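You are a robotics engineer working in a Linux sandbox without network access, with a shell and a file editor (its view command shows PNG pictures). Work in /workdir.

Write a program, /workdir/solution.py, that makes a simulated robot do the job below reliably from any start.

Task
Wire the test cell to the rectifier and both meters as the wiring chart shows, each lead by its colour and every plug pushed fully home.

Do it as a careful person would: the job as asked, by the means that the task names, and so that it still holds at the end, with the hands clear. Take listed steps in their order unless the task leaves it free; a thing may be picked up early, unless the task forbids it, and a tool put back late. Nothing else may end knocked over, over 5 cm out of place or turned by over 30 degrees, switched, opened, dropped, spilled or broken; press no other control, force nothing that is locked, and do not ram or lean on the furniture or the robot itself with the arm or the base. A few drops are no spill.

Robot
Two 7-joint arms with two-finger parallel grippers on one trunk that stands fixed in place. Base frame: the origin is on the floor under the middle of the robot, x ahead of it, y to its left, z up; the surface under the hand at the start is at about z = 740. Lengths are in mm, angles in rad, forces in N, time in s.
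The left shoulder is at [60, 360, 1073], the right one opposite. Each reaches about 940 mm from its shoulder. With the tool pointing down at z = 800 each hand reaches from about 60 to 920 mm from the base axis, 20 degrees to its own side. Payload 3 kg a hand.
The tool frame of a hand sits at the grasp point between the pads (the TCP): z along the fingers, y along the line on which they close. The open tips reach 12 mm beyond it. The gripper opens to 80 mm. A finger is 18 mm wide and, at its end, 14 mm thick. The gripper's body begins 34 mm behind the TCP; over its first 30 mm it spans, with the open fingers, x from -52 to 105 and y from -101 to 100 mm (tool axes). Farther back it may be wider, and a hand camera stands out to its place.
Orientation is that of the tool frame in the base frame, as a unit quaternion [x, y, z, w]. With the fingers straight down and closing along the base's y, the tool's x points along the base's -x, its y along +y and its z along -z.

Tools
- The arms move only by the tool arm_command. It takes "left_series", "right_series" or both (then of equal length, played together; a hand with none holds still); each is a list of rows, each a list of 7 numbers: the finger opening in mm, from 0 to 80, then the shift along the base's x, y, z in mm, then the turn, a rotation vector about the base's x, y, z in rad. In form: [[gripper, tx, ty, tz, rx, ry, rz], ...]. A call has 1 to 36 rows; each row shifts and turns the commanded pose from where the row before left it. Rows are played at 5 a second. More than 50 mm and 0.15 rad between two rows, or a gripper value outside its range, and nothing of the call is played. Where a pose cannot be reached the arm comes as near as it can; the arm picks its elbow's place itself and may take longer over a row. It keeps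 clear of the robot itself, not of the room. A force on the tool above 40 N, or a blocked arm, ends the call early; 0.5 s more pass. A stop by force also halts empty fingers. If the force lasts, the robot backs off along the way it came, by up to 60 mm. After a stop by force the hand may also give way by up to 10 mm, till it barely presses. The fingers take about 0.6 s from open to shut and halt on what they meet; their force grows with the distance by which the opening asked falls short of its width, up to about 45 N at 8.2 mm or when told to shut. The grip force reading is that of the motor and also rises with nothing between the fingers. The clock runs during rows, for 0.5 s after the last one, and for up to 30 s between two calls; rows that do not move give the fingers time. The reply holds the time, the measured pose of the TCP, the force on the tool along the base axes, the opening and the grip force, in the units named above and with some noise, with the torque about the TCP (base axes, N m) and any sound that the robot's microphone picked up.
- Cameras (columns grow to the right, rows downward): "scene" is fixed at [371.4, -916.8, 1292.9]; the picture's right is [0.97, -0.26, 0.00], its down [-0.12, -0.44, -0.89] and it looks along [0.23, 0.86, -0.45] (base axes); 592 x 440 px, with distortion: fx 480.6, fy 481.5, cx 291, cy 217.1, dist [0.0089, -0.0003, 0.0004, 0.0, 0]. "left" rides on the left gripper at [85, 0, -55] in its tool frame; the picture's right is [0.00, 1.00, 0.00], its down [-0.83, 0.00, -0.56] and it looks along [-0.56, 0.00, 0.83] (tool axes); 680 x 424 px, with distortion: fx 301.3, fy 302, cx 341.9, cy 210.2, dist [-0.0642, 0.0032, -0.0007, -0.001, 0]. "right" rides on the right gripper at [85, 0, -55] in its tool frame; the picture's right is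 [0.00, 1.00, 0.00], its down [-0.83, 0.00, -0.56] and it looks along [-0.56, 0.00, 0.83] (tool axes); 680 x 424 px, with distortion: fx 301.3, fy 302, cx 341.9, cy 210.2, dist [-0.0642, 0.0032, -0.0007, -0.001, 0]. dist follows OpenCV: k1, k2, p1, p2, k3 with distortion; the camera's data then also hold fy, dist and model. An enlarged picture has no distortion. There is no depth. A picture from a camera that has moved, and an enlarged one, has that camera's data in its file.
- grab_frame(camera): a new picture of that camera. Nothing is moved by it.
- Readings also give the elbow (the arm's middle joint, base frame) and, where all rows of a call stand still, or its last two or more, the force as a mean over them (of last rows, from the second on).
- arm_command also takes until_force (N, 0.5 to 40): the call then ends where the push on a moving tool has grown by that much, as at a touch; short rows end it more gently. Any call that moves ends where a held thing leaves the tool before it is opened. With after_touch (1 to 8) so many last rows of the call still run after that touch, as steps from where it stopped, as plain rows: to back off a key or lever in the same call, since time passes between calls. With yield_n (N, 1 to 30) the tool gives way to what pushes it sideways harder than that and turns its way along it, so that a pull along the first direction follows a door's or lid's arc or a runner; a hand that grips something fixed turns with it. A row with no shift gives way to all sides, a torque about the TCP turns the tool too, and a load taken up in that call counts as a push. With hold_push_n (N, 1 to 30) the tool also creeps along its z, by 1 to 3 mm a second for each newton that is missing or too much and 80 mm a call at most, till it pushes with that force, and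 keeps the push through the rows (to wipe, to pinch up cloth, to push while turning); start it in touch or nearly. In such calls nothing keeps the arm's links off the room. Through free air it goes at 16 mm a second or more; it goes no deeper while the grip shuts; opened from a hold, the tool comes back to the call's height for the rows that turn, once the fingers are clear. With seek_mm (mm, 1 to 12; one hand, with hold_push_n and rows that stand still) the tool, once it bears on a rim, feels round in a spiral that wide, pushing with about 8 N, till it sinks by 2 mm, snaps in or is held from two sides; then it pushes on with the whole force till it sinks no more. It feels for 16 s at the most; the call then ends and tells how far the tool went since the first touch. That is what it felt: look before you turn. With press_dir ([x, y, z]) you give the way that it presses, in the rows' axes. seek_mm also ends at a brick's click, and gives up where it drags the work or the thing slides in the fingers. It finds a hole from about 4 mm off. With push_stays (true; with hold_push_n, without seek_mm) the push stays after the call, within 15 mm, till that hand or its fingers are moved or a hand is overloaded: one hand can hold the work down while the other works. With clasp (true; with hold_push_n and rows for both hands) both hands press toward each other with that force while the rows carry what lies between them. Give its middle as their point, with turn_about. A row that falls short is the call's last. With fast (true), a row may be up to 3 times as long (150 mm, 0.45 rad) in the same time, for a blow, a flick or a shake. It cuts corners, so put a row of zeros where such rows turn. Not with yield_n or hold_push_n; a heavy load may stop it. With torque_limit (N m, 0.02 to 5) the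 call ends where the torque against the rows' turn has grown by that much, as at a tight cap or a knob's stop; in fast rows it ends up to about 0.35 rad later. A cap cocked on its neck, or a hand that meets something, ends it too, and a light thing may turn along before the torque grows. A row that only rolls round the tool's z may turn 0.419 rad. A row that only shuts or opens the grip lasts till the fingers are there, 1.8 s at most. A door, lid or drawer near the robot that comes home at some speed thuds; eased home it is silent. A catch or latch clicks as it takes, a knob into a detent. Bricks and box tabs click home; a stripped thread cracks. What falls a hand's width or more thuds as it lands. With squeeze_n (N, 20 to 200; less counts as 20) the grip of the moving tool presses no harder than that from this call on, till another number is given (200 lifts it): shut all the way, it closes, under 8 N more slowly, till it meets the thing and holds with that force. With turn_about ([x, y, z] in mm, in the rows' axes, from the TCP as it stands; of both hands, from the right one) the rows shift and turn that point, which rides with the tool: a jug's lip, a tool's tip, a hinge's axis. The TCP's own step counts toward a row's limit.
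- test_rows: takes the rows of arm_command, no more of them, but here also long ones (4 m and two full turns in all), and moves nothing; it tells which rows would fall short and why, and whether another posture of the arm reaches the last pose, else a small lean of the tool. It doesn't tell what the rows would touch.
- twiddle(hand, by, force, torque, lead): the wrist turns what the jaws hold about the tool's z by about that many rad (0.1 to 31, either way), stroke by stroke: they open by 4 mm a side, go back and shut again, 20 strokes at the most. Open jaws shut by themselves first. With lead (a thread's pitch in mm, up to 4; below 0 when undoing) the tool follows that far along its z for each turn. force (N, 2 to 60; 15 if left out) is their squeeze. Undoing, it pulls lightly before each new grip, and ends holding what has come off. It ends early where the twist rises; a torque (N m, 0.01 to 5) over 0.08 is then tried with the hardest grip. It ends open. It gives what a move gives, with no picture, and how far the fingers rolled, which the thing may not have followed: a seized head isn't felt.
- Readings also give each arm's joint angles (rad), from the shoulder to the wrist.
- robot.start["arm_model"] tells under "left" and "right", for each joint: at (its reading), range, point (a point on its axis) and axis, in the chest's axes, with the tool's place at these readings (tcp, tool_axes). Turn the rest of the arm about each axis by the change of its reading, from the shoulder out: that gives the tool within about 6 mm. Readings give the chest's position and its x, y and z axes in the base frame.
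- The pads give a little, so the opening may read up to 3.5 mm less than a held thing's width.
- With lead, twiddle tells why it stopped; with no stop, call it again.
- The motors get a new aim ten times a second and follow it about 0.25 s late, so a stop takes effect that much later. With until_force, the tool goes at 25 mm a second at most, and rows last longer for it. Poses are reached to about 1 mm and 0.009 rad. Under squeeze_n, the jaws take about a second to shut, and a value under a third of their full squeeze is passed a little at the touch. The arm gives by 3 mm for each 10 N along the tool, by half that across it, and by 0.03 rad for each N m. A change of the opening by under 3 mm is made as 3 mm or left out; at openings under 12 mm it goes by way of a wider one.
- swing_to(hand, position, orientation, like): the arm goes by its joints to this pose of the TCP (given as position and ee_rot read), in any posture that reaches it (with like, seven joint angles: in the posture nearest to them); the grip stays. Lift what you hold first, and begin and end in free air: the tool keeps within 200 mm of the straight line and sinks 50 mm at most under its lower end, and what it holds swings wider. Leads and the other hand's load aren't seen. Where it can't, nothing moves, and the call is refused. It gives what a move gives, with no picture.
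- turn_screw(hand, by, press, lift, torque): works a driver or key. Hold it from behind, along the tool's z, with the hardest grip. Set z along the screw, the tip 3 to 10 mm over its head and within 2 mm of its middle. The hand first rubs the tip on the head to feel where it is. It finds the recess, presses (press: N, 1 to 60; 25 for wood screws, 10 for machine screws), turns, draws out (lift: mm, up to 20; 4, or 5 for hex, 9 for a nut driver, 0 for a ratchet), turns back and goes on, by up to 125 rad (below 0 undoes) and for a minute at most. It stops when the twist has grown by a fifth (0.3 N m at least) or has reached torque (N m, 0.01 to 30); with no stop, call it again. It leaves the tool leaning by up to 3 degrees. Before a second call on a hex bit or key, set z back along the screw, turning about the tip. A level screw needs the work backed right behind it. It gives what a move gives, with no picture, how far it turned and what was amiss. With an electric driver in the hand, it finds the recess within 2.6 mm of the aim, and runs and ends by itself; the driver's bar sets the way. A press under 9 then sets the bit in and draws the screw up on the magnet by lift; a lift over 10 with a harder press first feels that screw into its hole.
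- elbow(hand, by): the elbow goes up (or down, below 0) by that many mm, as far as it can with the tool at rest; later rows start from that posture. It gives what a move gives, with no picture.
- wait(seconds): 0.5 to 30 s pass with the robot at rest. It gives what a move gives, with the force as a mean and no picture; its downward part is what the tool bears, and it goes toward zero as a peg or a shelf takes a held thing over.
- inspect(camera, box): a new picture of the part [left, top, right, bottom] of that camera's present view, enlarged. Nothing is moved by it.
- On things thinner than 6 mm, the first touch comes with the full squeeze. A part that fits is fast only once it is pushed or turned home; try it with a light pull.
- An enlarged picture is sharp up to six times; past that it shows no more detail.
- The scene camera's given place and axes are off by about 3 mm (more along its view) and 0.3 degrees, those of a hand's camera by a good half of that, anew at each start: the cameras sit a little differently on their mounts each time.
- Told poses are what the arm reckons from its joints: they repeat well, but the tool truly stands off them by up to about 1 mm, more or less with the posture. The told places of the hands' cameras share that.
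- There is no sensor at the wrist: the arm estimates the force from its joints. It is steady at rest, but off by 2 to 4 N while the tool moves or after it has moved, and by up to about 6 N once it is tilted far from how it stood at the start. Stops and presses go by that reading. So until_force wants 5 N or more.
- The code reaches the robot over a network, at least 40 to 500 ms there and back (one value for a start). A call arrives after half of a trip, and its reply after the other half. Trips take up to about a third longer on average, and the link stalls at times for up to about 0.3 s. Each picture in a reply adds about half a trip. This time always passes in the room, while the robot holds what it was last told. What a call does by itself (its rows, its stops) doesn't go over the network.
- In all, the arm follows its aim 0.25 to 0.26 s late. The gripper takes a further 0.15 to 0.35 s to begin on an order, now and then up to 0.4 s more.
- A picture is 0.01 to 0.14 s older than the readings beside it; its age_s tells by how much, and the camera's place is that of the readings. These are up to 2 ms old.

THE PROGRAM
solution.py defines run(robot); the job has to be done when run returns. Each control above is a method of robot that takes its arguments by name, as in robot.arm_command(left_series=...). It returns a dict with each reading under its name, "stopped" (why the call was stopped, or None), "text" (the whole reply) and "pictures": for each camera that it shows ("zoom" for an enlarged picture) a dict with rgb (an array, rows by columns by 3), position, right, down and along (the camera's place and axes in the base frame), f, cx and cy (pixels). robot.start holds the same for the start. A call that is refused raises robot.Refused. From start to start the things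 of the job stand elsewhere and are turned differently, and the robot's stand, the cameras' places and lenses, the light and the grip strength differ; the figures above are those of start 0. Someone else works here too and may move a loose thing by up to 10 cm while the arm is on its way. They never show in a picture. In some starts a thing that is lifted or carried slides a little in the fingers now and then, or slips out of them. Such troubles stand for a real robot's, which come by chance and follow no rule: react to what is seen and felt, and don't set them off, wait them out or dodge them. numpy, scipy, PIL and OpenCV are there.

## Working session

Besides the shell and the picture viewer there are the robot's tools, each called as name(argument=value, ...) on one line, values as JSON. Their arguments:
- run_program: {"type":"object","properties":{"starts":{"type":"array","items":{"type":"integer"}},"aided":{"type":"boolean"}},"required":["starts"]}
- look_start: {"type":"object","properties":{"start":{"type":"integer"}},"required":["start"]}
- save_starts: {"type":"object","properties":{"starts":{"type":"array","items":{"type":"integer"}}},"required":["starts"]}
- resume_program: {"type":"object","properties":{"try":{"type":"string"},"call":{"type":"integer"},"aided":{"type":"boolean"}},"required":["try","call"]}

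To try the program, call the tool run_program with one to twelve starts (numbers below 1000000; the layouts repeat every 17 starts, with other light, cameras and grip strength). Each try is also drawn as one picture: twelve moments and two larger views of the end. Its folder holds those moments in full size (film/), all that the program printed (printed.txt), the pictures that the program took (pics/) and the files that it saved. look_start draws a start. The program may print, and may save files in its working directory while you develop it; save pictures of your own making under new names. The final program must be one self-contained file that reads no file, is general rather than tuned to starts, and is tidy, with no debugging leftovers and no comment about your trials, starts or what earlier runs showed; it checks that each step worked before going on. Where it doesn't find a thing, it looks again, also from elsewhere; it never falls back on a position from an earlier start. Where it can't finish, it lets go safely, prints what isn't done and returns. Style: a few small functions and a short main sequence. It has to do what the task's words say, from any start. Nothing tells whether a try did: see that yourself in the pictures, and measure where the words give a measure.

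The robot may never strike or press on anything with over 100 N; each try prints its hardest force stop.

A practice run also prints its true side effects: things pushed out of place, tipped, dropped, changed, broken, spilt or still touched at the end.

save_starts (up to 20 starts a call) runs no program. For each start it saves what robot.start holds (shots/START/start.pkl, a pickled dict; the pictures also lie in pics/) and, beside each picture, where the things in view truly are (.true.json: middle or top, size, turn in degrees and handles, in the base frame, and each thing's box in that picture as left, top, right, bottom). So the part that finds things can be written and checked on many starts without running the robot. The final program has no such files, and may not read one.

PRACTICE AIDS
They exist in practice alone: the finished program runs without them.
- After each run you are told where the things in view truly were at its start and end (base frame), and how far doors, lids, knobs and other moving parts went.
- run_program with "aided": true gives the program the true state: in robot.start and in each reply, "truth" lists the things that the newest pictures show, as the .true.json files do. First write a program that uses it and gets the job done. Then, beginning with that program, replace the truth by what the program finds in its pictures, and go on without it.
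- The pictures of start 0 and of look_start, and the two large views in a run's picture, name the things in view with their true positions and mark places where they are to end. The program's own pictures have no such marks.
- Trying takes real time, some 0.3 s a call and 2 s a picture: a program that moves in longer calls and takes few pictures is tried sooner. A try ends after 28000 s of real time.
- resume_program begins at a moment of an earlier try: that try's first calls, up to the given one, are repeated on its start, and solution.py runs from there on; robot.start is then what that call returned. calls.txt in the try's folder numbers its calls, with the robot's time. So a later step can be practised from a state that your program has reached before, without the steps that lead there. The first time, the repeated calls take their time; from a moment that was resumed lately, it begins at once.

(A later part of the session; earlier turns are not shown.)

```bash
cd /workdir && wc -l src/*.py && cat src/10_head.py src/20_see.py
```

```text
  113 src/10_head.py
  180 src/20_see.py
  116 src/30_move.py
  220 src/40_plan.py
  190 src/50_do.py
  819 total
"""Wire the test cell: each lead joins the two sockets of its colour, as the chart shows.

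The hand cameras find the row of sockets and the loose plugs. The leads are wired one by one,
the nearest first; plugs that lie too close to the instruments, or where another lead is going
to hang, are moved beforehand. The bench is looked at anew after every step.
Lengths are in mm, angles in rad, forces in N.
"""
import functools
import itertools
from dataclasses import dataclass, field, replace

import cv2
import numpy as np
from numpy.linalg import norm
from scipy.optimize import least_squares
from scipy.spatial.transform import Rotation

UP = np.array([0.0, 0.0, 1.0])
DEG = np.pi / 180
BENCH = 740.0               # roughly; the true level is felt

# The leads, and their sockets along the row of instruments, counted from the voltmeter's end.
HUES = {"red": 2, "orange": 25, "yellow": 48, "blue": 222}
COLOURS = [*HUES, "black"]
CABLES = {"red": 280, "orange": 300, "yellow": 360, "blue": 280, "black": 500}
SOCKETS = [("yellow", 0), ("blue", 54), ("blue", 135), ("yellow", 193), ("black", 251),
           ("orange", 309), ("orange", 390), ("red", 444), ("red", 542), ("black", 622)]
SOCKET_HEIGHT = 48.0
BOARD = (-55.0, 700.0)      # along the row: what the instruments and their board take up
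WORKPLACE = (-225.0, 825.0)  # along the row: the part of the bench that belongs to this job
LOOP = 185.0                # how far a wired lead hangs out in front of its sockets

# A plug: its square body, the pin ahead of it and the sleeve behind it.
HALF_WIDTH, HALF_BODY, PIN, SLEEVE = 6.5, 15.0, 18.0, 10.0

# The hand, in its tool frame.
CAMERA = np.array([85.0, 0.0, -55.0])
HEEL = np.array([9.0, 0.0, 12.0])       # the fingers' lowest edge while the hand leans forward
TILT = 28 * DEG                         # the lean at which the hand clears both bench and instruments


def heading(yaw):
    return np.array([np.cos(yaw), np.sin(yaw), 0.0])


def level_axes(yaw):
    """Ahead, to the left and up, as rows."""
    return np.array([heading(yaw), heading(yaw + np.pi / 2), UP])


def wrap(angle):
    return (angle + np.pi) % (2 * np.pi) - np.pi


def attitude(yaw, tilt=TILT):
    """The tool's orientation when it faces yaw, its fingers leaning forward by tilt."""
    return Rotation.from_euler("z", yaw) * Rotation.from_euler("y", np.pi - tilt)


def grid(*axes):
    return np.array(list(itertools.product(*axes)), float)


def climb(score, start, steps, rounds=4):
    """Local search for the best score, halving the steps each round."""
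    best, top = np.array(start, float), score(np.array(start, float))
    moves = np.vstack([np.diag(steps), -np.diag(steps)])
    for _ in range(rounds):
        for _ in range(12):
            scores = [score(best + move) for move in moves]
            if max(scores) <= top:
                break
            best, top = best + moves[np.argmax(scores)], max(scores)
        moves = moves / 2
    return best, top


def sockets_of(colour):
    return [index for index, socket in enumerate(SOCKETS) if socket[0] == colour]


@dataclass
class Panel:
    """The row of instruments: its first socket and the way that plugs go in."""
    origin: np.ndarray
    yaw: float

    @property
    def bench(self):
        return self.origin[2] - SOCKET_HEIGHT

    def at(self, out, along, height):
        """The point so far in front of the faces, along the row and above the bench."""
        return (self.origin - out * heading(self.yaw) + along * heading(self.yaw + np.pi / 2)
                + (height - SOCKET_HEIGHT) * UP)

    def local(self, points):
        """The inverse of at()."""
        return (points - self.origin) @ level_axes(self.yaw).T * (-1, 1, 1) + SOCKET_HEIGHT * UP

    def socket(self, index):
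        return self.at(0, SOCKETS[index][1], SOCKET_HEIGHT)


@dataclass
class Plug:
    """A loose plug: the middle of its body, the way its pin points, and how well it was seen."""
    colour: str
    centre: np.ndarray
    yaw: float
    match: float = 1.0


# ---------------------------------------------------------------- seeing

class View:
    """An enlarged picture from a hand camera, balanced so that the bench is a grey of 1."""

    def __init__(self, picture, origin, white):
        self.rgb = (picture["rgb"] / white).astype(np.float32)
        self.origin = origin
        self.axes = np.array([picture["right"], picture["down"], picture["along"]])
        self.focal, self.middle = picture["f"], np.array([picture["cx"], picture["cy"]])
        self.size = np.array(self.rgb.shape[1::-1])
        self.masks = {}

    def pixels(self, points):
        local = (points - self.origin) @ self.axes.T
        return local[..., :2] / np.maximum(local[..., 2:], 1) * self.focal + self.middle

    def sees(self, points, margin=0):
        pixels = self.pixels(points)
        return np.all((pixels >= margin) & (pixels < self.size - margin), axis=-1)

    def on_level(self, pixels, z):
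        rays = np.column_stack([(pixels - self.middle) / self.focal, np.ones(len(pixels))]) @ self.axes
        return self.origin + rays * ((z - self.origin[2]) / rays[:, 2:])

    def sample(self, image, points):
        """The image's values at a two-dimensional array of points."""
        return cv2.remap(image, self.pixels(points).astype(np.float32), None, cv2.INTER_LINEAR)

    def mask(self, colour):
        """How much each pixel looks like a lead of this colour, from 0 to 1."""
        if not self.masks:
            hue, saturation, value = cv2.split(cv2.cvtColor(cv2.GaussianBlur(self.rgb, (0, 0), 0.7), cv2.COLOR_RGB2HSV))
            vivid = np.clip((saturation - 0.3) / 0.25, 0, 1) * (value > 0.2)
            for name, middle in HUES.items():
                self.masks[name] = vivid * (np.abs((hue - middle + 180) % 360 - 180) < 11)
            small = cv2.resize(np.clip(value * 128, 0, 255).astype(np.uint8), None, fx=0.125, fy=0.125)
            around = cv2.resize(cv2.medianBlur(small, 21), tuple(self.size)) / np.float32(128)
            self.masks["black"] = np.clip((0.6 - value / np.maximum(around, 0.5)) / 0.25, 0, 1) * (1 - vivid)
        return self.masks[colour]


def camera_shift(view, tcp, rotation, opening):
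    """How far the camera sits off its mount (tool axes), from the edges of the two dark pads."""
    seam, tip, back = opening / 2 + 10, 11.0, 8.0
    bright, dark = [], []
    for side in (-1, 1):
        for z in np.linspace(-4, 10, 12):
            bright.append((back, side * (seam + 0.6), z))
            dark.append((back, side * (seam - 0.6), z))
        for y in np.linspace(1, 3, 5):
            bright += [(back, side * (seam + y), tip - 0.6), (back, side * (seam - y), tip + 0.6)]
            dark += [(back, side * (seam + y), tip + 0.6), (back, side * (seam - y), tip - 0.6)]
    points = np.array(bright + dark)
    signs = np.repeat([1, -1], len(bright)) / len(bright)
    grey = cv2.GaussianBlur(view.rgb.mean(axis=2), (0, 0), 2)
    shift = np.zeros(3)
    for step in (0.7, 0.12):
        shifts = shift + step * grid(*[range(-9, 10)] * 3)
        contrast = view.sample(grey, tcp + (points - shifts[:, None]) @ rotation.as_matrix().T) @ signs
        shift = shifts[np.argmax(contrast)]
    return shift


def coloured_spots(view):
    """The middles of all patches that could be a coloured socket."""
    for colour in HUES:
        _, _, boxes, middles = cv2.connectedComponentsWithStats((view.mask(colour) > 0.5).astype(np.uint8))
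        for (_, _, width, height, area), middle in zip(boxes[1:], middles[1:]):
            if 30 < area < 1500 and area > 0.55 * width * height and max(width, height) < 3 * min(width, height):
                yield colour, middle


def find_panel(views, levels):
    """Fit the row of sockets to the coloured spots, on one of these bench levels; None if it isn't there."""
    guesses = [(view, pixel, index) for view in views for colour, pixel in coloured_spots(view)
               for index in sockets_of(colour)]
    if not guesses:
        return None
    along = np.array([SOCKETS[index][1] for _, _, index in guesses], float)
    most, panel, voters = 0, None, []
    for z in np.add(levels, SOCKET_HEIGHT):
        spots = np.vstack([view.on_level(pixel[None], z) for view, pixel, _ in guesses])
        for yaw in np.arange(-15, 15.1, 0.75) * DEG:
            origins = spots - along[:, None] * heading(yaw + np.pi / 2)
            votes = np.clip(1 - np.sum((origins[:, None] - origins) ** 2, axis=2) / 7 ** 2, 0, 1)
            first = np.argmax(votes.sum(axis=1))
            if votes[first].sum() > most:
                most, panel, voters = votes[first].sum(), Panel(origins[first], yaw), np.flatnonzero(votes[first])
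    agreeing = [guesses[i] for i in voters]
    if len({index for _, _, index in agreeing}) < 6:
        return None

    def shifted(by):
        return Panel(panel.origin + [by[0], by[1], 0], panel.yaw + by[2])

    def misfit(by):
        return np.ravel([view.pixels(shifted(by).socket(index)) - pixel for view, pixel, index in agreeing])

    return shifted(least_squares(misfit, np.zeros(3), loss="soft_l1", x_scale=[1, 1, 0.003]).x)


def rod(x0, radius0, x1, radius1):
    turns = np.linspace(0, 2 * np.pi, 8, endpoint=False)
    return np.array([(x, r * np.cos(t), r * np.sin(t)) for x, r in ((x0, radius0), (x1, radius1)) for t in turns])


PLUG_BODY = np.vstack([grid(*[(-size + 1.2 * (axis != flat), size - 1.2 * (axis != flat))
                              for axis, size in enumerate((HALF_BODY, HALF_WIDTH, HALF_WIDTH))])
                       for flat in range(3)])
PLUG_SHAPE = [PLUG_BODY, rod(-HALF_BODY, 4.5, -HALF_BODY - SLEEVE, 3),
              rod(-HALF_BODY - SLEEVE, 2, -HALF_BODY - SLEEVE - 8, 2)]


class Outline:
    """Compares the outline of a plug with its colour's pixels around one place in a view."""

    def __init__(self, view, colour, near):
        self.view = view
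        corners = view.pixels(near + grid((-45, 45), (-45, 45), (-8, 8)))
        self.corner = np.clip(corners.min(axis=0), 0, view.size - 1).astype(int)
        right, bottom = np.clip(corners.max(axis=0), self.corner + 1, view.size).astype(int)
        window = np.s_[self.corner[1]:bottom, self.corner[0]:right]
        self.own = view.mask(colour)[window]
        self.hidden = np.max([view.mask(other)[window] for other in COLOURS if other != colour], axis=0)
        self.gain = self.own - (1 - self.own) * (1 - self.hidden)

    def draw(self, centre, yaw, parts=PLUG_SHAPE):
        canvas = np.zeros(self.own.shape, np.uint8)
        for part in parts:
            pixels = (self.view.pixels(centre + part @ level_axes(yaw)) - self.corner) * 16
            cv2.fillConvexPoly(canvas, cv2.convexHull(pixels.astype(np.int32)), 255, cv2.LINE_AA, 4)
        return canvas.astype(np.float32) / 255

    def score(self, centre, yaw):
        return float(np.vdot(self.draw(centre, yaw), self.gain))

    def match(self, centre, yaw):
        """Near 1 where the colour fills the outline and doesn't spread beyond it."""
        shape = self.draw(centre, yaw)
        rim = np.clip(self.draw(centre, yaw, [PLUG_BODY * (1.35, 1.6, 1.6)]) - shape, 0, 1)
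        filled = np.vdot(shape, np.maximum(self.own, self.hidden / 2))
        return float(filled / (shape.sum() + np.vdot(rim, self.own) + 1))


def fit_plug(view, colour, near):
    """The lying plug that best explains the picture around this place."""
    outline = Outline(view, colour, near)
    turns = np.linspace(-np.pi, np.pi, 16, endpoint=False)
    first = max(turns, key=lambda yaw: outline.score(near, yaw))
    fits = [climb(lambda p: outline.score(near + [p[0], p[1], 0], p[2]), [0, 0, yaw], [2, 2, 0.12])
            for yaw in (first, first + np.pi)]
    (x, y, yaw), _ = max(fits, key=lambda fit: fit[1])
    centre = near + [x, y, 0]
    return Plug(colour, centre, wrap(yaw), outline.match(centre, yaw))


CELL = 1.5
CHART = np.stack(np.meshgrid(np.arange(-45, 490, CELL), np.arange(*WORKPLACE, CELL), indexing="ij"), axis=-1)


def on_board(out, along):
    return (out < 14) & (along > BOARD[0]) & (along < BOARD[1])


def from_above(view, panel, colour):
    """The bench's cells as points, and how much of this colour the view shows on each."""
    places = panel.at(CHART[..., :1], CHART[..., 1:], HALF_WIDTH)
    return places, view.sample(view.mask(colour), places) * ~on_board(CHART[..., 0], CHART[..., 1])


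def find_plugs(view, panel, colour):
    """The plugs of one colour that lie on the bench in a view."""
    places, cover = from_above(view, panel, colour)
    thick = cv2.GaussianBlur(cover, (0, 0), 3.3)
    peaks = (thick == cv2.dilate(thick, np.ones((17, 17)))) & (thick > 0.55) & view.sees(places, 4)
    strongest = sorted(zip(*np.nonzero(peaks)), key=lambda at: -thick[at])[:8]
    plugs = [fit_plug(view, colour, places[at]) for at in strongest]
    return [plug for plug in plugs if plug.match > 0.62 and not on_board(*panel.local(plug.centre)[:2])
            and view.sees(plug.centre + np.outer([-28, 28], heading(plug.yaw)), 4).all()]
```

```bash
cd /workdir && cat src/30_move.py src/40_plan.py
```

```text
# ---------------------------------------------------------------- moving

class Setback(Exception):
    """A step didn't work: the hands come clear and the bench is looked at anew."""


class Hand:
    """One arm with its gripper and its camera. A pose is a position with a rotation."""

    def __init__(self, robot, side, readings):
        self.robot, self.side, self.readings = robot, side, readings
        self.sign = 1 if side == "left" else -1
        self.jaws, self.camera, self.white = 80.0, CAMERA, None
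        self.easy_joints = self.joints

    @property
    def position(self):
        return np.array(self.readings[self.side + "_position"], float)

    @property
    def rotation(self):
        return Rotation.from_quat(self.readings[self.side + "_ee_rot"])

    @property
    def pose(self):
        return self.position, self.rotation

    @property
    def opening(self):
        return self.readings[self.side + "_opening"]

    @property
    def joints(self):
        return np.array(self.readings[self.side + "_joint angles"], float)

    def rows(self, way, step=48.0, turn=0.14):
        """The rows that lead through a list of poses."""
        rows, (position, rotation) = [], self.pose
        for goal, facing in way:
            shift, twist = goal - position, (facing * rotation.inv()).as_rotvec()
            count = int(np.ceil(max(1, norm(shift) / step, norm(twist) / turn)))
            rows += [[float(value) for value in (self.jaws, *shift / count, *twist / count)]] * count
            position, rotation = goal, facing
        return rows

    def go(self, *way, **limits):
        """Move through free air."""
        travel({self: way}, **limits)

    def shift(self, by):
        self.go((self.position + by, self.rotation))

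    def feel(self, by, force, step=4.0):
        """Move slowly until the hand meets this force."""
        return self.play(self.rows([(self.position + by, self.rotation)], step), until_force=force)

    def draw(self, *way):
        """Move slowly where a cable might catch."""
        if self.play(self.rows(way), until_force=12)["stopped"]:
            raise Setback("something caught")

    def set_jaws(self, opening):
        self.jaws = opening
        self.play([[opening, 0, 0, 0, 0, 0, 0]])

    def play(self, rows, **options):
        reply = self.robot.arm_command(**{self.side + "_series": rows}, **options)
        self.readings.update(reply)
        return reply

    def unwind(self):
        """Take an easy posture again if the shoulder has wound toward its limits."""
        if abs(self.joints - self.easy_joints)[[0, 2]].max() > 0.7:
            self.readings.update(self.robot.swing_to(hand=self.side, position=self.position.tolist(),
                                                     orientation=self.rotation.as_quat().tolist(),
                                                     like=self.easy_joints.tolist()))

    def look(self, box):
        picture = self.robot.inspect(camera=self.side, box=box)["pictures"]["zoom"]
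        if self.white is None:
            self.white = np.median(picture["rgb"][:250].reshape(-1, 3), axis=0)
        return View(picture, self.position + self.rotation.apply(self.camera), self.white)


def series(ways, **limits):
    """The rows for one hand or both, made equally long."""
    rows = {hand: hand.rows(way, **limits) for hand, way in ways.items()}
    length = max(map(len, rows.values()))
    return {hand.side + "_series": own + [[hand.jaws, 0, 0, 0, 0, 0, 0]] * (length - len(own))
            for hand, own in rows.items()}


def travel(ways, **limits):
    """Move each hand along its way at the same time, and make sure that they got there."""
    hand, rows = next(iter(ways)), series(ways, **limits)
    for first in range(0, len(rows[hand.side + "_series"]), 36):
        reply = hand.robot.arm_command(**{name: own[first:first + 36] for name, own in rows.items()})
        hand.readings.update(reply)
        if reply["stopped"] or "out of reach" in reply["text"]:
            raise Setback("a move ended early")


def reachable(ways):
    reply = next(iter(ways)).robot.test_rows(**series(ways, step=np.inf, turn=np.inf))
    return "every row is in reach" in reply["text"]


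def raised(pose, by):
    return pose[0] + by * UP, pose[1]


def placing(point, held, rotation):
    """The pose that brings a point of the tool frame to a point of the room."""
    return point - rotation.apply(held), rotation


# ---------------------------------------------------------------- planning

HAND_SHAPE = np.vstack([grid((-20, 20), np.linspace(-102, 102, 13), (-34,)),
                        grid((-32, 32), np.linspace(-102, 102, 13), (-70, -100)),
                        grid((-51, 97), (-25, 0, 25), (-47,)),
                        grid((-60, 90), (-70, 70), (-170, -280))])
PLUG_PLAN = np.vstack([grid((-15, -5, 5, 15), (-6, 6), (0,)), grid((-22, 24, 32), (0,), (0,))])
CARRY_HEIGHT = 87.0
DANGLE = 85.0               # how far behind the hand a hoisted lead hangs
GOOD_GRIP = 4.0             # a grip that costs more than this isn't tried


@dataclass
class Job:
    """What is known so far."""
    hands: list
    panel: Panel
    home: set = field(default_factory=set)          # the sockets that have their plug
    plugs: list = field(default_factory=list)       # the loose plugs of the latest survey
    cover: dict = field(default_factory=dict)       # for each colour, where it lies on the bench
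    tried: list = field(default_factory=list)       # the heels' places and yaws of earlier attempts

    def open_sockets(self, colour):
        return [index for index in sockets_of(colour) if index not in self.home]

    def loose(self, colour):
        return [plug for plug in self.plugs if plug.colour == colour]

    def once_wired(self, colours):
        """The job as it will stand when these leads are wired too."""
        return replace(self, home=self.home.union(*map(sockets_of, colours)),
                       plugs=[plug for plug in self.plugs if plug.colour not in colours],
                       cover={colour: cover for colour, cover in self.cover.items() if colour not in colours})

    def parking(self, busy):
        """The way on which the idle hand makes room."""
        return {hand: [(np.array([430, hand.sign * 470, self.panel.bench + 360]), attitude(0, 0))]
                for hand in self.hands if hand is not busy}


@dataclass
class Grip:
    """A way to take a plug: the heel's place, the hand's yaw and the opening to come with."""
    plug: Plug
    heel: np.ndarray
    yaw: float
    jaws: float
    cost: float

    @property
    def pose(self):
        return placing(self.heel, HEEL, attitude(self.yaw))


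def fits(job, pose, jaws, margin=4.0):
    """Whether the hand in this pose keeps off the instruments, the seated plugs and the neighbours."""
    fingers = [(x, side * (jaws / 2 + thick), z) for x, z, outer in ((-9, 12, 14), (9, 12, 14), (-10, -20, 22))
               for side in (-1, 1) for thick in (0, outer)]
    out, along, height = job.panel.local(pose[0] + pose[1].apply(np.vstack([HAND_SHAPE, fingers]))).T
    blocked = (along > BOARD[0]) & (along < BOARD[1]) & (out < margin + 10 * (height < 11))
    blocked |= (along < WORKPLACE[0]) & (out < 110) | (along > WORKPLACE[1]) & (height < 200) | (out < -70)
    for index in job.home:
        blocked |= (np.abs(along - SOCKETS[index][1]) < 14) & (out < 42 + margin) & (height < 58)
    return not blocked.any()


def under_loops(job, out, along):
    """Which of these places lie under or within the loop of a wired lead."""
    spans = [[SOCKETS[index][1] for index in sockets_of(colour)] for colour in COLOURS if not job.open_sockets(colour)]
    return (out < LOOP) & np.any([(along > low - 12) & (along < high + 12) for low, high in spans], axis=0)


def clutter(job, plug, origin, yaw, ahead, half_width):
    """What lies in a rectangle on the bench besides a plug's own lead, as a cost."""
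    points = origin + grid(np.arange(*ahead, 2.0), np.arange(-half_width, half_width, 2.0), (0,)) @ level_axes(yaw)
    places = job.panel.local(points)[:, :2]
    rows, columns = np.clip(((places - CHART[0, 0]) / CELL).round().astype(int), 0, np.subtract(CHART.shape[:2], 1)).T
    cables = sum(cover[rows, columns].mean() for colour, cover in job.cover.items() if colour != plug.colour)
    outlines = [(other.centre + PLUG_PLAN @ level_axes(other.yaw) - origin) @ level_axes(yaw).T for other in job.plugs
                if other.colour != plug.colour or norm(other.centre - plug.centre) > 15]
    plugs = sum(np.any((x > ahead[0]) & (x < ahead[1]) & (np.abs(y) < half_width)) for x, y, _ in map(np.transpose, outlines))
    return 6 * cables + GOOD_GRIP * (plugs + under_loops(job, *places.T).any())


def repeats(job, heel, yaw):
    return sum(norm(heel - place) < 10 and abs(wrap(yaw - earlier)) < 20 * DEG for place, earlier in job.tried)


def grip_at(job, plug, offset):
    """The grip that is turned by offset from the plug's axis; the closing jaws turn the plug into line."""
    yaw, skew = wrap(plug.yaw + offset), abs(offset) / DEG
    jaws = 22 + 0.66 * skew
    heel = plug.centre - (HALF_BODY - min(skew, 45) / 6.5) * heading(yaw)
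    in_the_way = clutter(job, plug, heel, yaw, (-7, 17), jaws / 2 + 16)
    heel[2] = job.panel.bench + (4.5 if in_the_way > 0.06 else 2.0)
    cost = ((skew / 35) ** 2 + max(0, abs(wrap(yaw - job.panel.yaw)) / DEG - 45) / 60 + in_the_way
            + 1.5 * repeats(job, heel, yaw) + under_loops(job, *job.panel.local(heel - 110 * heading(yaw))[:2]))
    return Grip(plug, heel, yaw, jaws, cost)


def grips(job, colour):
    """All grips on a lead's loose plugs that there is room for, the best first."""
    found = [grip_at(job, plug, offset * DEG) for plug in job.loose(colour)
             for offset in (0, -15, 15, -30, 30, -42, 42, -54, 54)]
    return sorted((grip for grip in found if grip.cost < GOOD_GRIP and fits(job, grip.pose, grip.jaws)),
                  key=lambda grip: grip.cost)


def effort(job, colour):
    """How hard a lead is to get at."""
    in_the_open = [plug for plug in job.loose(colour) if not under_loops(job, *job.panel.local(plug.centre)[:2])]
    cost = min([grip.cost for grip in grips(job, colour)] + [GOOD_GRIP + 1 for _ in in_the_open] + [20])
    threaded = job.cover[colour][under_loops(job, CHART[..., 0], CHART[..., 1])].sum() * CELL ** 2
    spanned = [SOCKETS[index][1] for index in sockets_of(colour)]
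    return cost + threaded / 500 + 2 * under_loops(job, 0, np.array(spanned)).any()


def wiring_order(job):
    """The leads that are left: a half-wired one first, the others so that no loop traps a later one."""
    @functools.cache
    def cost(colour, earlier):
        return effort(job.once_wired(earlier), colour) + 50 * len(earlier) * (len(job.open_sockets(colour)) == 1)

    return min(itertools.permutations(colour for colour in COLOURS if job.open_sockets(colour)),
               key=lambda order: sum(cost(colour, frozenset(order[:n])) for n, colour in enumerate(order)))


def held_middle(job, grip):
    """Where the middle of the plug's body sits in the tool frame, if the grip goes as planned."""
    middle = grip.heel + HALF_BODY * heading(grip.yaw)
    middle[2] = job.panel.bench + HALF_WIDTH
    return grip.pose[1].inv().apply(middle - grip.pose[0])


def facing_socket(job, index, middle, gap, lift=0.0):
    """The pose that holds the pin's tip this gap away from a socket."""
    point = job.panel.at(gap + PIN + HALF_BODY, SOCKETS[index][1], SOCKET_HEIGHT + lift)
    return placing(point, middle, attitude(job.panel.yaw))


def landing(job, colour, index):
    """The cost and the place where a lead's free end is best put when its other end goes to this socket."""
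    side = 1 if index == min(sockets_of(colour)) else -1
    chord, options = 0.75 * (CABLES[colour] + 50), []
    for out, stretch in grid((200, 220, 240), (1, 0.9, 1.1)):
        along = SOCKETS[index][1] + side * np.sqrt(max((stretch * chord) ** 2 - (out - 15) ** 2, 90 ** 2))
        there = Plug(colour, job.panel.at(out, along, HALF_WIDTH), job.panel.yaw + side * 65 * DEG)
        others = replace(job, plugs=[plug for plug in job.plugs if plug.colour != colour], home=set())
        cost = clutter(others, there, there.centre, there.yaw, (-45, 45), 35) + abs(out - 220) / 60 + 3 * abs(stretch - 1)
        options.append((cost, (out, along)))
    return min(options)


def carrying_way(job, start, colour, index):
    """The way from a grip to the front of a socket. A lead's first plug is hoisted till the whole lead hangs,
    and comes down so that the other plug lands where it is easy to take."""
    out, along, _ = job.panel.local(start[0])
    ahead, socket = attitude(job.panel.yaw), SOCKETS[index][1]
    if len(job.open_sockets(colour)) == 1:
        return [(job.panel.at(out, along, CARRY_HEIGHT), start[1]), (job.panel.at(max(out, 130), along, CARRY_HEIGHT), start[1]),
                (job.panel.at(130, socket, CARRY_HEIGHT), ahead)]
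    hanging, (_, (spot_out, spot_along)) = CABLES[colour] + 30, landing(job, colour, index)
    return [(job.panel.at(out, along, CARRY_HEIGHT), start[1]), (job.panel.at(max(out, 130), along, hanging + 70), start[1]),
            (job.panel.at(spot_out - DANGLE, spot_along, hanging + 70), ahead),
            (job.panel.at(spot_out - DANGLE, spot_along, hanging), ahead),
            (job.panel.at(spot_out - DANGLE, socket, CARRY_HEIGHT), ahead)]


def hands_for(job, *points):
    """Both hands, the one first on whose side the points lie."""
    return sorted(job.hands, key=lambda hand: -hand.sign * sum(point[1] for point in points))


def best_route(job, colour):
    """The hand, the grip and the socket for a lead's next plug; or None."""
    sockets = job.open_sockets(colour)
    extra = {index: landing(job, colour, index)[0] if len(sockets) == 2 else 0 for index in sockets}
    options = sorted(itertools.product(grips(job, colour), sockets), key=lambda option: option[0].cost + extra[option[1]]
                     + abs(option[0].heel[1] - job.panel.socket(option[1])[1]) / 400)
    for grip, index in options[:10]:
        way = [raised(grip.pose, 150), grip.pose, *carrying_way(job, grip.pose, colour, index),
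               facing_socket(job, index, held_middle(job, grip), -PIN)]
        for hand in hands_for(job, grip.heel, job.panel.socket(index)):
            if reachable({hand: way, **job.parking(hand)}):
                return hand, grip, index
    return None


def hook_pose(job, plug, yaw):
    """The shut fingers' pose behind a plug, or as far over it as there is room for; with the shortfall."""
    askew = plug.yaw - yaw
    behind = HALF_BODY * abs(np.cos(askew)) + HALF_WIDTH * abs(np.sin(askew)) + 6
    for short, tilt in grid(range(0, 15), (28, 32, 35)):
        pose = placing(plug.centre + (behind - short) * heading(yaw) + 0.5 * UP, HEEL, attitude(yaw, tilt * DEG))
        if fits(job, pose, 0, margin=3):
            return pose, short
    return None, None


def best_rake(job, colour):
    """The hand, plug, yaw and length of the stroke after which a lead is best to take; or None."""
    strokes = []
    for plug, yaw in itertools.product(job.loose(colour), job.panel.yaw + DEG * np.array([0, -25, 25, -50, 50, -80, 80])):
        pose, short = hook_pose(job, plug, yaw)
        for length in (30, 45, 60, 80, 100, 125) if pose else ():
            if fits(job, (pose[0] - length * heading(yaw), pose[1]), 0, margin=3):
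                moved = replace(plug, centre=plug.centre - length * heading(yaw))
                after = replace(job, plugs=[moved] + [other for other in job.plugs if other.colour != colour])
                cost = (min([grip.cost for grip in grips(after, colour)] + [2 * GOOD_GRIP]) + length / 60 + short / 6
                        + abs(yaw - job.panel.yaw) + repeats(job, plug.centre, yaw)
                        + clutter(job, plug, plug.centre, yaw, (-length - 10, 30), 20))
                strokes.append((cost, plug, yaw, length, pose))
    for _, plug, yaw, length, pose in sorted(strokes, key=lambda stroke: stroke[0])[:6]:
        for hand in hands_for(job, plug.centre):
            way = [raised(pose, 150), pose, (pose[0] - length * heading(yaw), pose[1])]
            if reachable({hand: way, **job.parking(hand)}):
                return hand, plug, yaw, length
    return None
```

```bash
cd /workdir && cat src/50_do.py; cat dev/build.sh; cat dev/trace.py; cat dev/held.py; cat dev/log.sh; cat dev/ins.py
```

```text
# ---------------------------------------------------------------- working

LOOKOUTS = [(200, 225, 340), (120, 150, 300), (260, 300, 300), (300, 180, 340)]    # out, aside, height


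def find_workplace(hands):
    """Calibrate both cameras on their own fingers and find the instruments, looking around if need be."""
    for hand in hands:
        view = hand.look([120, 130, 560, 404])
        hand.camera, hand.white = CAMERA + camera_shift(view, hand.position, hand.rotation, hand.opening), None
    for x, y in ((None, None), (540, 240), (440, 260), (620, 240), (540, 420)):
        if x:
            travel({hand: [(np.array([x, hand.sign * y, BENCH + 360]), attitude(0, 0))] for hand in hands})
        panel = find_panel([hand.look([20, 0, 660, 399]) for hand in hands], BENCH + np.arange(-60, 61, 4))
        if panel:
            return Job(hands, panel)
    return None


def survey(job, lookout=LOOKOUTS[0]):
    """Lift both hands clear and note where the loose plugs and the cables lie."""
    out, aside, height = lookout
    middle = SOCKETS[-1][1] / 2
    travel({hand: [raised(hand.pose, max(0, job.panel.bench + 170 - hand.position[2])),
                   (job.panel.at(out, middle + hand.sign * aside, height), attitude(job.panel.yaw, -8 * DEG))]
            for hand in job.hands})
    for hand in job.hands:
        hand.unwind()
        hand.white = None
    views = [hand.look([100, 0, 580, 299]) for hand in job.hands]
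    note_bench(job, views)
    return views


def note_bench(job, views):
    job.plugs = []
    for colour in COLOURS:
        left, right = (from_above(view, job.panel, colour)[1] for view in views)
        job.cover[colour] = np.where(CHART[..., 1] > SOCKETS[-1][1] / 2, left, right)
        count = len(job.open_sockets(colour))
        seen = [plug for view in views for plug in find_plugs(view, job.panel, colour)] if count else []
        for plug in sorted(seen, key=lambda plug: -plug.match):
            if len(job.loose(colour)) < count and all(norm(plug.centre - other.centre) > 15 for other in job.loose(colour)):
                job.plugs.append(plug)


def feel_bench(job):
    """Touch a bare spot of the bench for its level, and fit the row of sockets to that."""
    views = survey(job)
    spots = [job.panel.at(out, along, 0) for out, along in grid((260, 200, 320, 380), range(0, 700, 100))]
    spot = min(spots, key=lambda spot: clutter(job, Plug("", spot, 0), spot, job.panel.yaw, (-25, 25), 30))
    hand, pose = hands_for(job, spot)[0], placing(spot, HEEL, attitude(job.panel.yaw, 15 * DEG))
    hand.jaws = 0
    travel({hand: [raised(pose, 80), raised(pose, 20)], **job.parking(hand)})
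    if hand.feel(-36 * UP, 6, step=3)["stopped"]:
        job.panel = find_panel(views, [(hand.position + hand.rotation.apply(HEEL))[2]]) or job.panel


def look_closely(job, hand, plug, pose):
    """Hover over a pose near a plug, and find the plug again from there."""
    travel({hand: [raised(pose, 150), raised(pose, 70)], **job.parking(hand)})
    seen = fit_plug(hand.look([170, 60, 510, 272]), plug.colour, plug.centre)
    if seen.match < 0.65 or norm(seen.centre - plug.centre) > 14 or abs(wrap(seen.yaw - plug.yaw)) > 25 * DEG:
        raise Setback(f"the {plug.colour} plug isn't where it was")
    return seen


def rake(job, hand, plug, yaw, length):
    """Hook the shut fingers behind a plug and draw it out; where they land on top, they roll it out."""
    job.tried.append((plug.centre, yaw))
    hand.jaws = 0
    pose, _ = hook_pose(job, look_closely(job, hand, plug, hook_pose(job, plug, yaw)[0]), yaw)
    if pose is None:
        raise Setback("there is no room for the fingers")
    hand.go(raised(pose, 14))
    hand.feel(-14 * UP, 6, step=3)
    over = hand.position[2] - pose[0][2]
    if over > 9:
        raise Setback("the hand met something on its way down")
    pressed = (hand.position - min(over, 3) * UP, hand.rotation)
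    hand.play(hand.rows([pressed, (pose[0] - 12 * heading(yaw), pose[1])], step=4)
              + [[0, *(-(length - 6) / 8 * heading(yaw)), 0, 0, 0]] * 8)
    hand.shift(4 * heading(yaw) + 30 * UP)


def take(job, hand, grip):
    """Grip a plug by its body. Gives the middle of the body in the tool frame."""
    job.tried.append((grip.heel, grip.yaw))
    hand.jaws = grip.jaws
    seen = look_closely(job, hand, grip.plug, grip.pose)
    grip = grip_at(job, seen, wrap(grip.yaw - seen.yaw))
    if not fits(job, grip.pose, hand.jaws, margin=1.5):
        raise Setback("there is no room for the hand")
    hand.go(raised(grip.pose, 16))
    hand.feel(grip.pose[0] - hand.position, 7)
    grip.heel[2] = (hand.position + hand.rotation.apply(HEEL))[2]
    if grip.heel[2] > job.panel.bench + 8:
        raise Setback("the hand met something on its way down")
    hand.set_jaws(0)
    if not 10.5 < hand.opening < 13.5:
        raise Setback(f"the grip on the {seen.colour} plug is not good")
    return held_middle(job, grip)


def carry(job, hand, colour, index):
    way = carrying_way(job, hand.pose, colour, index)
    hand.draw(*way[:2])
    for pose in way[2:]:
        hand.go(pose, step=25, turn=0.1)
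    if hand.opening < 10.5:
        raise Setback("the plug slipped out")


def push_home(job, hand, index, middle):
    """Feed the held plug's pin into its socket and push until it snaps. Tells whether it did."""
    ahead = heading(job.panel.yaw)
    for _ in range(2):
        hand.go(facing_socket(job, index, middle, 9))
    hand.look([272, 230, 412, 360])
    replies = [hand.feel(18 * ahead, 12, step=3)]
    if replies[-1]["stopped"]:
        replies.append(hand.play([[0] * 7] * 2, hold_push_n=20, press_dir=ahead.tolist(), seek_mm=5))
    for force in (24, 35):
        short = (facing_socket(job, index, middle, -PIN)[0] - hand.position) @ ahead
        if short > 13 or any("snap" in reply["text"] for reply in replies):
            break
        replies.append(hand.feel((short + 18) * ahead, force, step=2))
    return any("snap" in reply["text"] for reply in replies)


def plug_in(job, hand, grip, index):
    middle = take(job, hand, grip)
    carry(job, hand, grip.plug.colour, index)
    hand.go(facing_socket(job, index, middle, 55, -20))
    hand.look([262, 240, 422, 400])
    if not push_home(job, hand, index, middle):
        raise Setback(f"the {grip.plug.colour} plug didn't snap in")
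    job.home.add(index)
    hand.set_jaws(30)
    hand.shift(45 * UP - 20 * heading(job.panel.yaw))


def let_go(job):
    """Put down whatever a hand still holds, away from the instruments, and open it."""
    for hand in job.hands:
        out, along, height = job.panel.local(hand.position)
        if hand.jaws == 0 and hand.opening > 2:
            if height > 30:
                hand.play(hand.rows([(job.panel.at(max(out, 110), along, height), hand.rotation)], step=20))
                hand.feel(-(height - 21) * UP, 7, step=20)
            hand.set_jaws(hand.opening + 20)


def next_step(job):
    """Do the most pressing thing for the plugs in sight. Tells whether there was one to do."""
    for colour in wiring_order(job):
        for plan, act in ((best_route, plug_in), (best_rake, rake)):
            choice = plan(job, colour)
            if choice:
                act(job, *choice)
                return True
    return False


def wire(job):
    feel_bench(job)
    lookout = 0
    for _ in range(24):
        try:
            survey(job, LOOKOUTS[lookout % len(LOOKOUTS)])
            if len(job.home) == len(SOCKETS):
                return
            lookout = 0 if next_step(job) else lookout + 1
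            if lookout > 4:
                return
        except Setback:
            let_go(job)


def run(robot):
    readings = dict(robot.start)
    job = find_workplace([Hand(robot, side, readings) for side in ("left", "right")])
    if job is None:
        print("Not done: the instruments were not found.")
        return
    wire(job)
    missing = [SOCKETS[index][0] for index in range(len(SOCKETS)) if index not in job.home]
    print("Not plugged in: " + ", ".join(missing) if missing else "All ten plugs are home.")
#!/bin/sh
# dev/build.sh [final]
cd /workdir
if [ "$1" = final ]; then cat src/*.py > solution.py; else cat src/*.py dev/trace.py > solution.py; fi
python3 -c "import solution" && wc -l solution.py


# ---- dev tracing
import pickle, sys, time, traceback
np.set_printoptions(precision=1, suppress=True, linewidth=200)
_plain_run = run
_FILM = True
_T = dict(n=0, t=0, job=None, log=None, rec=None, depth=0)
def _P(*a):
    print(f"[{_T['n']:3d} {_T['t']:5.0f}]", *a, file=_T['log'], flush=True)
def _fmt(x):
    job = _T['job']
    if isinstance(x, Plug):
        o = job.panel.local(x.centre) if job else x.centre
        return f"{x.colour[:3]}({o[0]:.0f},{o[1]:.0f},{x.yaw / DEG:.0f}°,{x.match:.2f})"
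    if isinstance(x, Grip): return f"{_fmt(x.plug)} grip({x.yaw / DEG:.0f}°,j{x.jaws:.0f},h{x.heel[2] - job.panel.bench:.1f},c{x.cost:.1f})"
    if isinstance(x, Hand): return x.side[0].upper()
    if isinstance(x, (Job, View)): return ''
    if isinstance(x, tuple) and len(x) == 2 and isinstance(x[1], Rotation):
        o = job.panel.local(x[0]); a = x[1].apply([0, 1, 0]); return f"pose({o[0]:.0f},{o[1]:.0f},{o[2]:.0f},{np.arctan2(-a[0], a[1]) / DEG:.0f}°)"
    if isinstance(x, (list, tuple)): return '[' + ' '.join(map(_fmt, x)) + ']'
    if isinstance(x, float): return f"{x:.2f}"
    return str(x)
def _trace(name, result):
    f = globals().get(name)
    if f is None: return
    def g(*a, **k):
        if a and isinstance(a[0], Job): _T['job'] = a[0]
        if not result: _P(name.upper(), *filter(None, map(_fmt, a)))
        try: r = f(*a, **k)
        except Setback as e:
            if not getattr(e, 'told', 0): _P('  SETBACK in', name, e); e.told = 1
            raise
        if name == 'survey': _P('survey', *map(_fmt, a[0].plugs), 'home', sorted(a[0].home))
        elif name == 'feel_bench': _P('panel', a[0].panel)
        elif result: _P('  ' + name, _fmt(r))
        return r
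    globals()[name] = g
for _n in ('plug_in', 'lay_aside', 'rake', 'let_go', 'reseat', 'pull_cable'): _trace(_n, False)
for _n in ('survey', 'feel_bench', 'look_closely', 'take', 'push_home', 'camera_shift', 'see_held', 'see_socket', 'seat_gap', 'wiring_order'): _trace(_n, True)
class _Spy:
    def __init__(s, robot): s._r = robot; s.start = robot.start; s.Refused = robot.Refused
    def __getattr__(s, name):
        def call(**kw):
            r = getattr(s._r, name)(**kw); _T['n'] += 1; _T['t'] = r.get('time', _T['t'])
            fr = sys._getframe(1); who = []
            while fr and len(who) < 8: who.append(fr.f_code.co_name); fr = fr.f_back
            meta = None
            if name == 'inspect':
                h = sys._getframe(1).f_locals['self']; job = _T['job']
                meta = dict(side=h.side, pos=h.position, quat=h.rotation.as_quat(), camera=h.camera, white=h.white, opening=h.opening,
                            panel=job and (job.panel.origin, job.panel.yaw), home=job and sorted(job.home))
            slim = {k: v for k, v in r.items() if k != 'pictures'}
            slim['pictures'] = {c: {k: v for k, v in p.items() if k != 'rgb'} for c, p in (r.get('pictures') or {}).items()}
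            if _T['rec']: pickle.dump(dict(n=_T['n'], name=name, kw=kw, reply=slim, who=who, meta=meta), _T['rec']); _T['rec'].flush()
            if name != 'inspect' and name != 'test_rows':
                extra = [l[:110].replace('the force on the tool changed by as much as was asked; the commanded pose now lies on the', 'force') for l in r['text'].split('\n') if not l.startswith(('left_', 'right_', 'chest', 'time', 'right joints', 'left joints', 'stops so far'))]
                side = 'left' if 'left_series' in kw or kw.get('hand') == 'left' else 'right'
                if (extra or 'until_force' in kw or 'set_jaws' in who) and _T['job']:
                    _P('    ', side[0], _T['job'].panel.local(np.array(r[side + '_position'])), 'F', r[side + '_force'], 'o', r[side + '_opening'], {k: v for k, v in kw.items() if k in ('until_force', 'seek_mm')} or '', *[e[:100] for e in extra])
            elif name == 'test_rows' and 'every row' not in r['text']: _P('     test', r['text'][:100])
            if 'carry' in who and name == 'arm_command' and 'truth' in r and _FILM:
                g = s._r.grab_frame(camera='scene'); fr = sys._getframe(1)
                while fr.f_code.co_name != 'carry': fr = fr.f_back
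                col, job = fr.f_locals['colour'], _T['job']; T = g['truth']; T = T['things'] if isinstance(T, dict) else T
                _P('   truth hand', job.panel.local(np.array(r[side + '_position'])), *[f"{job.panel.local(np.array(t['centre'])).round()} tilt {t['tilt']}" for t in T if t['name'] == col + ' plug'])
            return r
        return call
def run(robot, log=None):
    _T['log'] = log or open('log.txt', 'w'); _T['rec'] = None if log else open('calls.pkl', 'wb')
    try: _plain_run(_Spy(robot))
    except Exception: _P(traceback.format_exc()); raise
    _P('END', _T['job'] and sorted(_T['job'].home))
import sys,json,glob; sys.path.insert(0,'/workdir/dev'); sys.path.insert(0,'/workdir')
from calls import *
import solution as S
from scipy.spatial.transform import Rotation
def view_of(run,c,files):
    p=dict(c['reply']['pictures']['zoom']); m=c['meta']; p['rgb']=cv2.imread(files[c['n']])[:,:,::-1].copy()
    R=Rotation.from_quat(m['quat']); return S.View(p,m['pos']+R.apply(m['camera']),m['white'] if m['white'] is not None else np.median(p['rgb'][:250].reshape(-1,3),axis=0))
def files_of(run,C): return dict(zip([c['n'] for c in C if c['name']=='inspect'],sorted(glob.glob(f'/workdir/runs/{run}/pics/*_zoom.png'))))
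def samples(runs,who=('plug_in',)):
    for run in runs:
        C=load(run); F=files_of(run,C)
        for c in C:
            if c['name']=='inspect' and c['who'][1] in who and 'truth' in c['reply']:
                m=c['meta']; T=c['reply']['truth']; T=T['things'] if isinstance(T,dict) else T
                t=min((t for t in T if 'plug' in t['name']),key=lambda t:np.linalg.norm(t['centre']-m['pos']))
                yield run,c,view_of(run,c,F),t
if __name__=='__main__':
    from mont import mont
    ims=[]
    for run,c,v,t in samples(['008_start13','008_start15','008_start4','008_start11']):
        im=np.clip(v.rgb[60:400,255:425,::-1]**0.7*190,0,255).astype(np.uint8).copy(); cv2.putText(im,f"{c['n']} {t['tilt']}",(2,330),0,0.7,(0,255,0),2); ims.append(im)
    mont(ims,'/workdir/view/a.png',12,160,320)
#!/bin/sh
# compact view of a run's log: dev/log.sh DIR [full]
if [ "$2" = full ]; then cut -c1-250 runs/$1/log.txt; else grep -v -e '\]      [lr] ' -e '\]   take' -e 'camera_shift' -e '\]   look_closely' -e 'push_home True' -e 'LET_GO' runs/$1/log.txt | sed 's/,0\.[0-9][0-9])/)/g; s/°//g; s/ home .*//' | cut -c1-230; fi
import sys,json; sys.path.insert(0,'/workdir/dev')
from calls import *
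from scipy.spatial.transform import Rotation
np.set_printoptions(precision=1,suppress=True,linewidth=220)
P=json.load(open('/workdir/dev/panels.json')); AL=np.array([0,54,135,193,251,309,390,444,542,622])
for run in sys.argv[1:]:
    C=load(run); i=int(run.split('start')[1])%17; x0,y0=P[str(i)]
    for k,c in enumerate(C):
        if c['name']=='inspect' and 'push_home' in c['who']:
            m=c['meta']; side=m['side']; T=c['reply']['truth']; T=T['things'] if isinstance(T,dict) else T
            t=min((t for t in T if 'plug' in t['name']),key=lambda t:np.linalg.norm(t['centre']-m['pos']))
            idx=np.argmin(abs(AL+y0-t['centre'][1])); seq=[]
            for d in C[k+1:k+6]:
                if 'push_home' not in d['who']: break
                r=d['reply']; seq.append(('S' if 'seek_mm' in d['kw'] else '')+f"{m['pos'][0]*-1+r[side+'_position'][0]:.1f}/{r[side+'_position'][1]-m['pos'][1]:.1f}/{r[side+'_position'][2]-m['pos'][2]:.1f}"+('*' if 'snap' in r['text'] else ''))
            R=Rotation.from_quat(m['quat']); z=R.apply([0,0,1]); y=R.apply([0,1,0])
            print(i,c['n'],side[0],t['name'][:3],idx,np.array(t['centre'])-[x0,y0+AL[idx],788],'tilt',t['tilt'],'yaw',t['yaw'],'hand tilt %.1f yaw %.1f roll %.1f'%(np.degrees(np.arctan2(z[0],-z[2])),np.degrees(-y[0]),np.degrees(y[2])),'o',m['opening'],*seq)
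```

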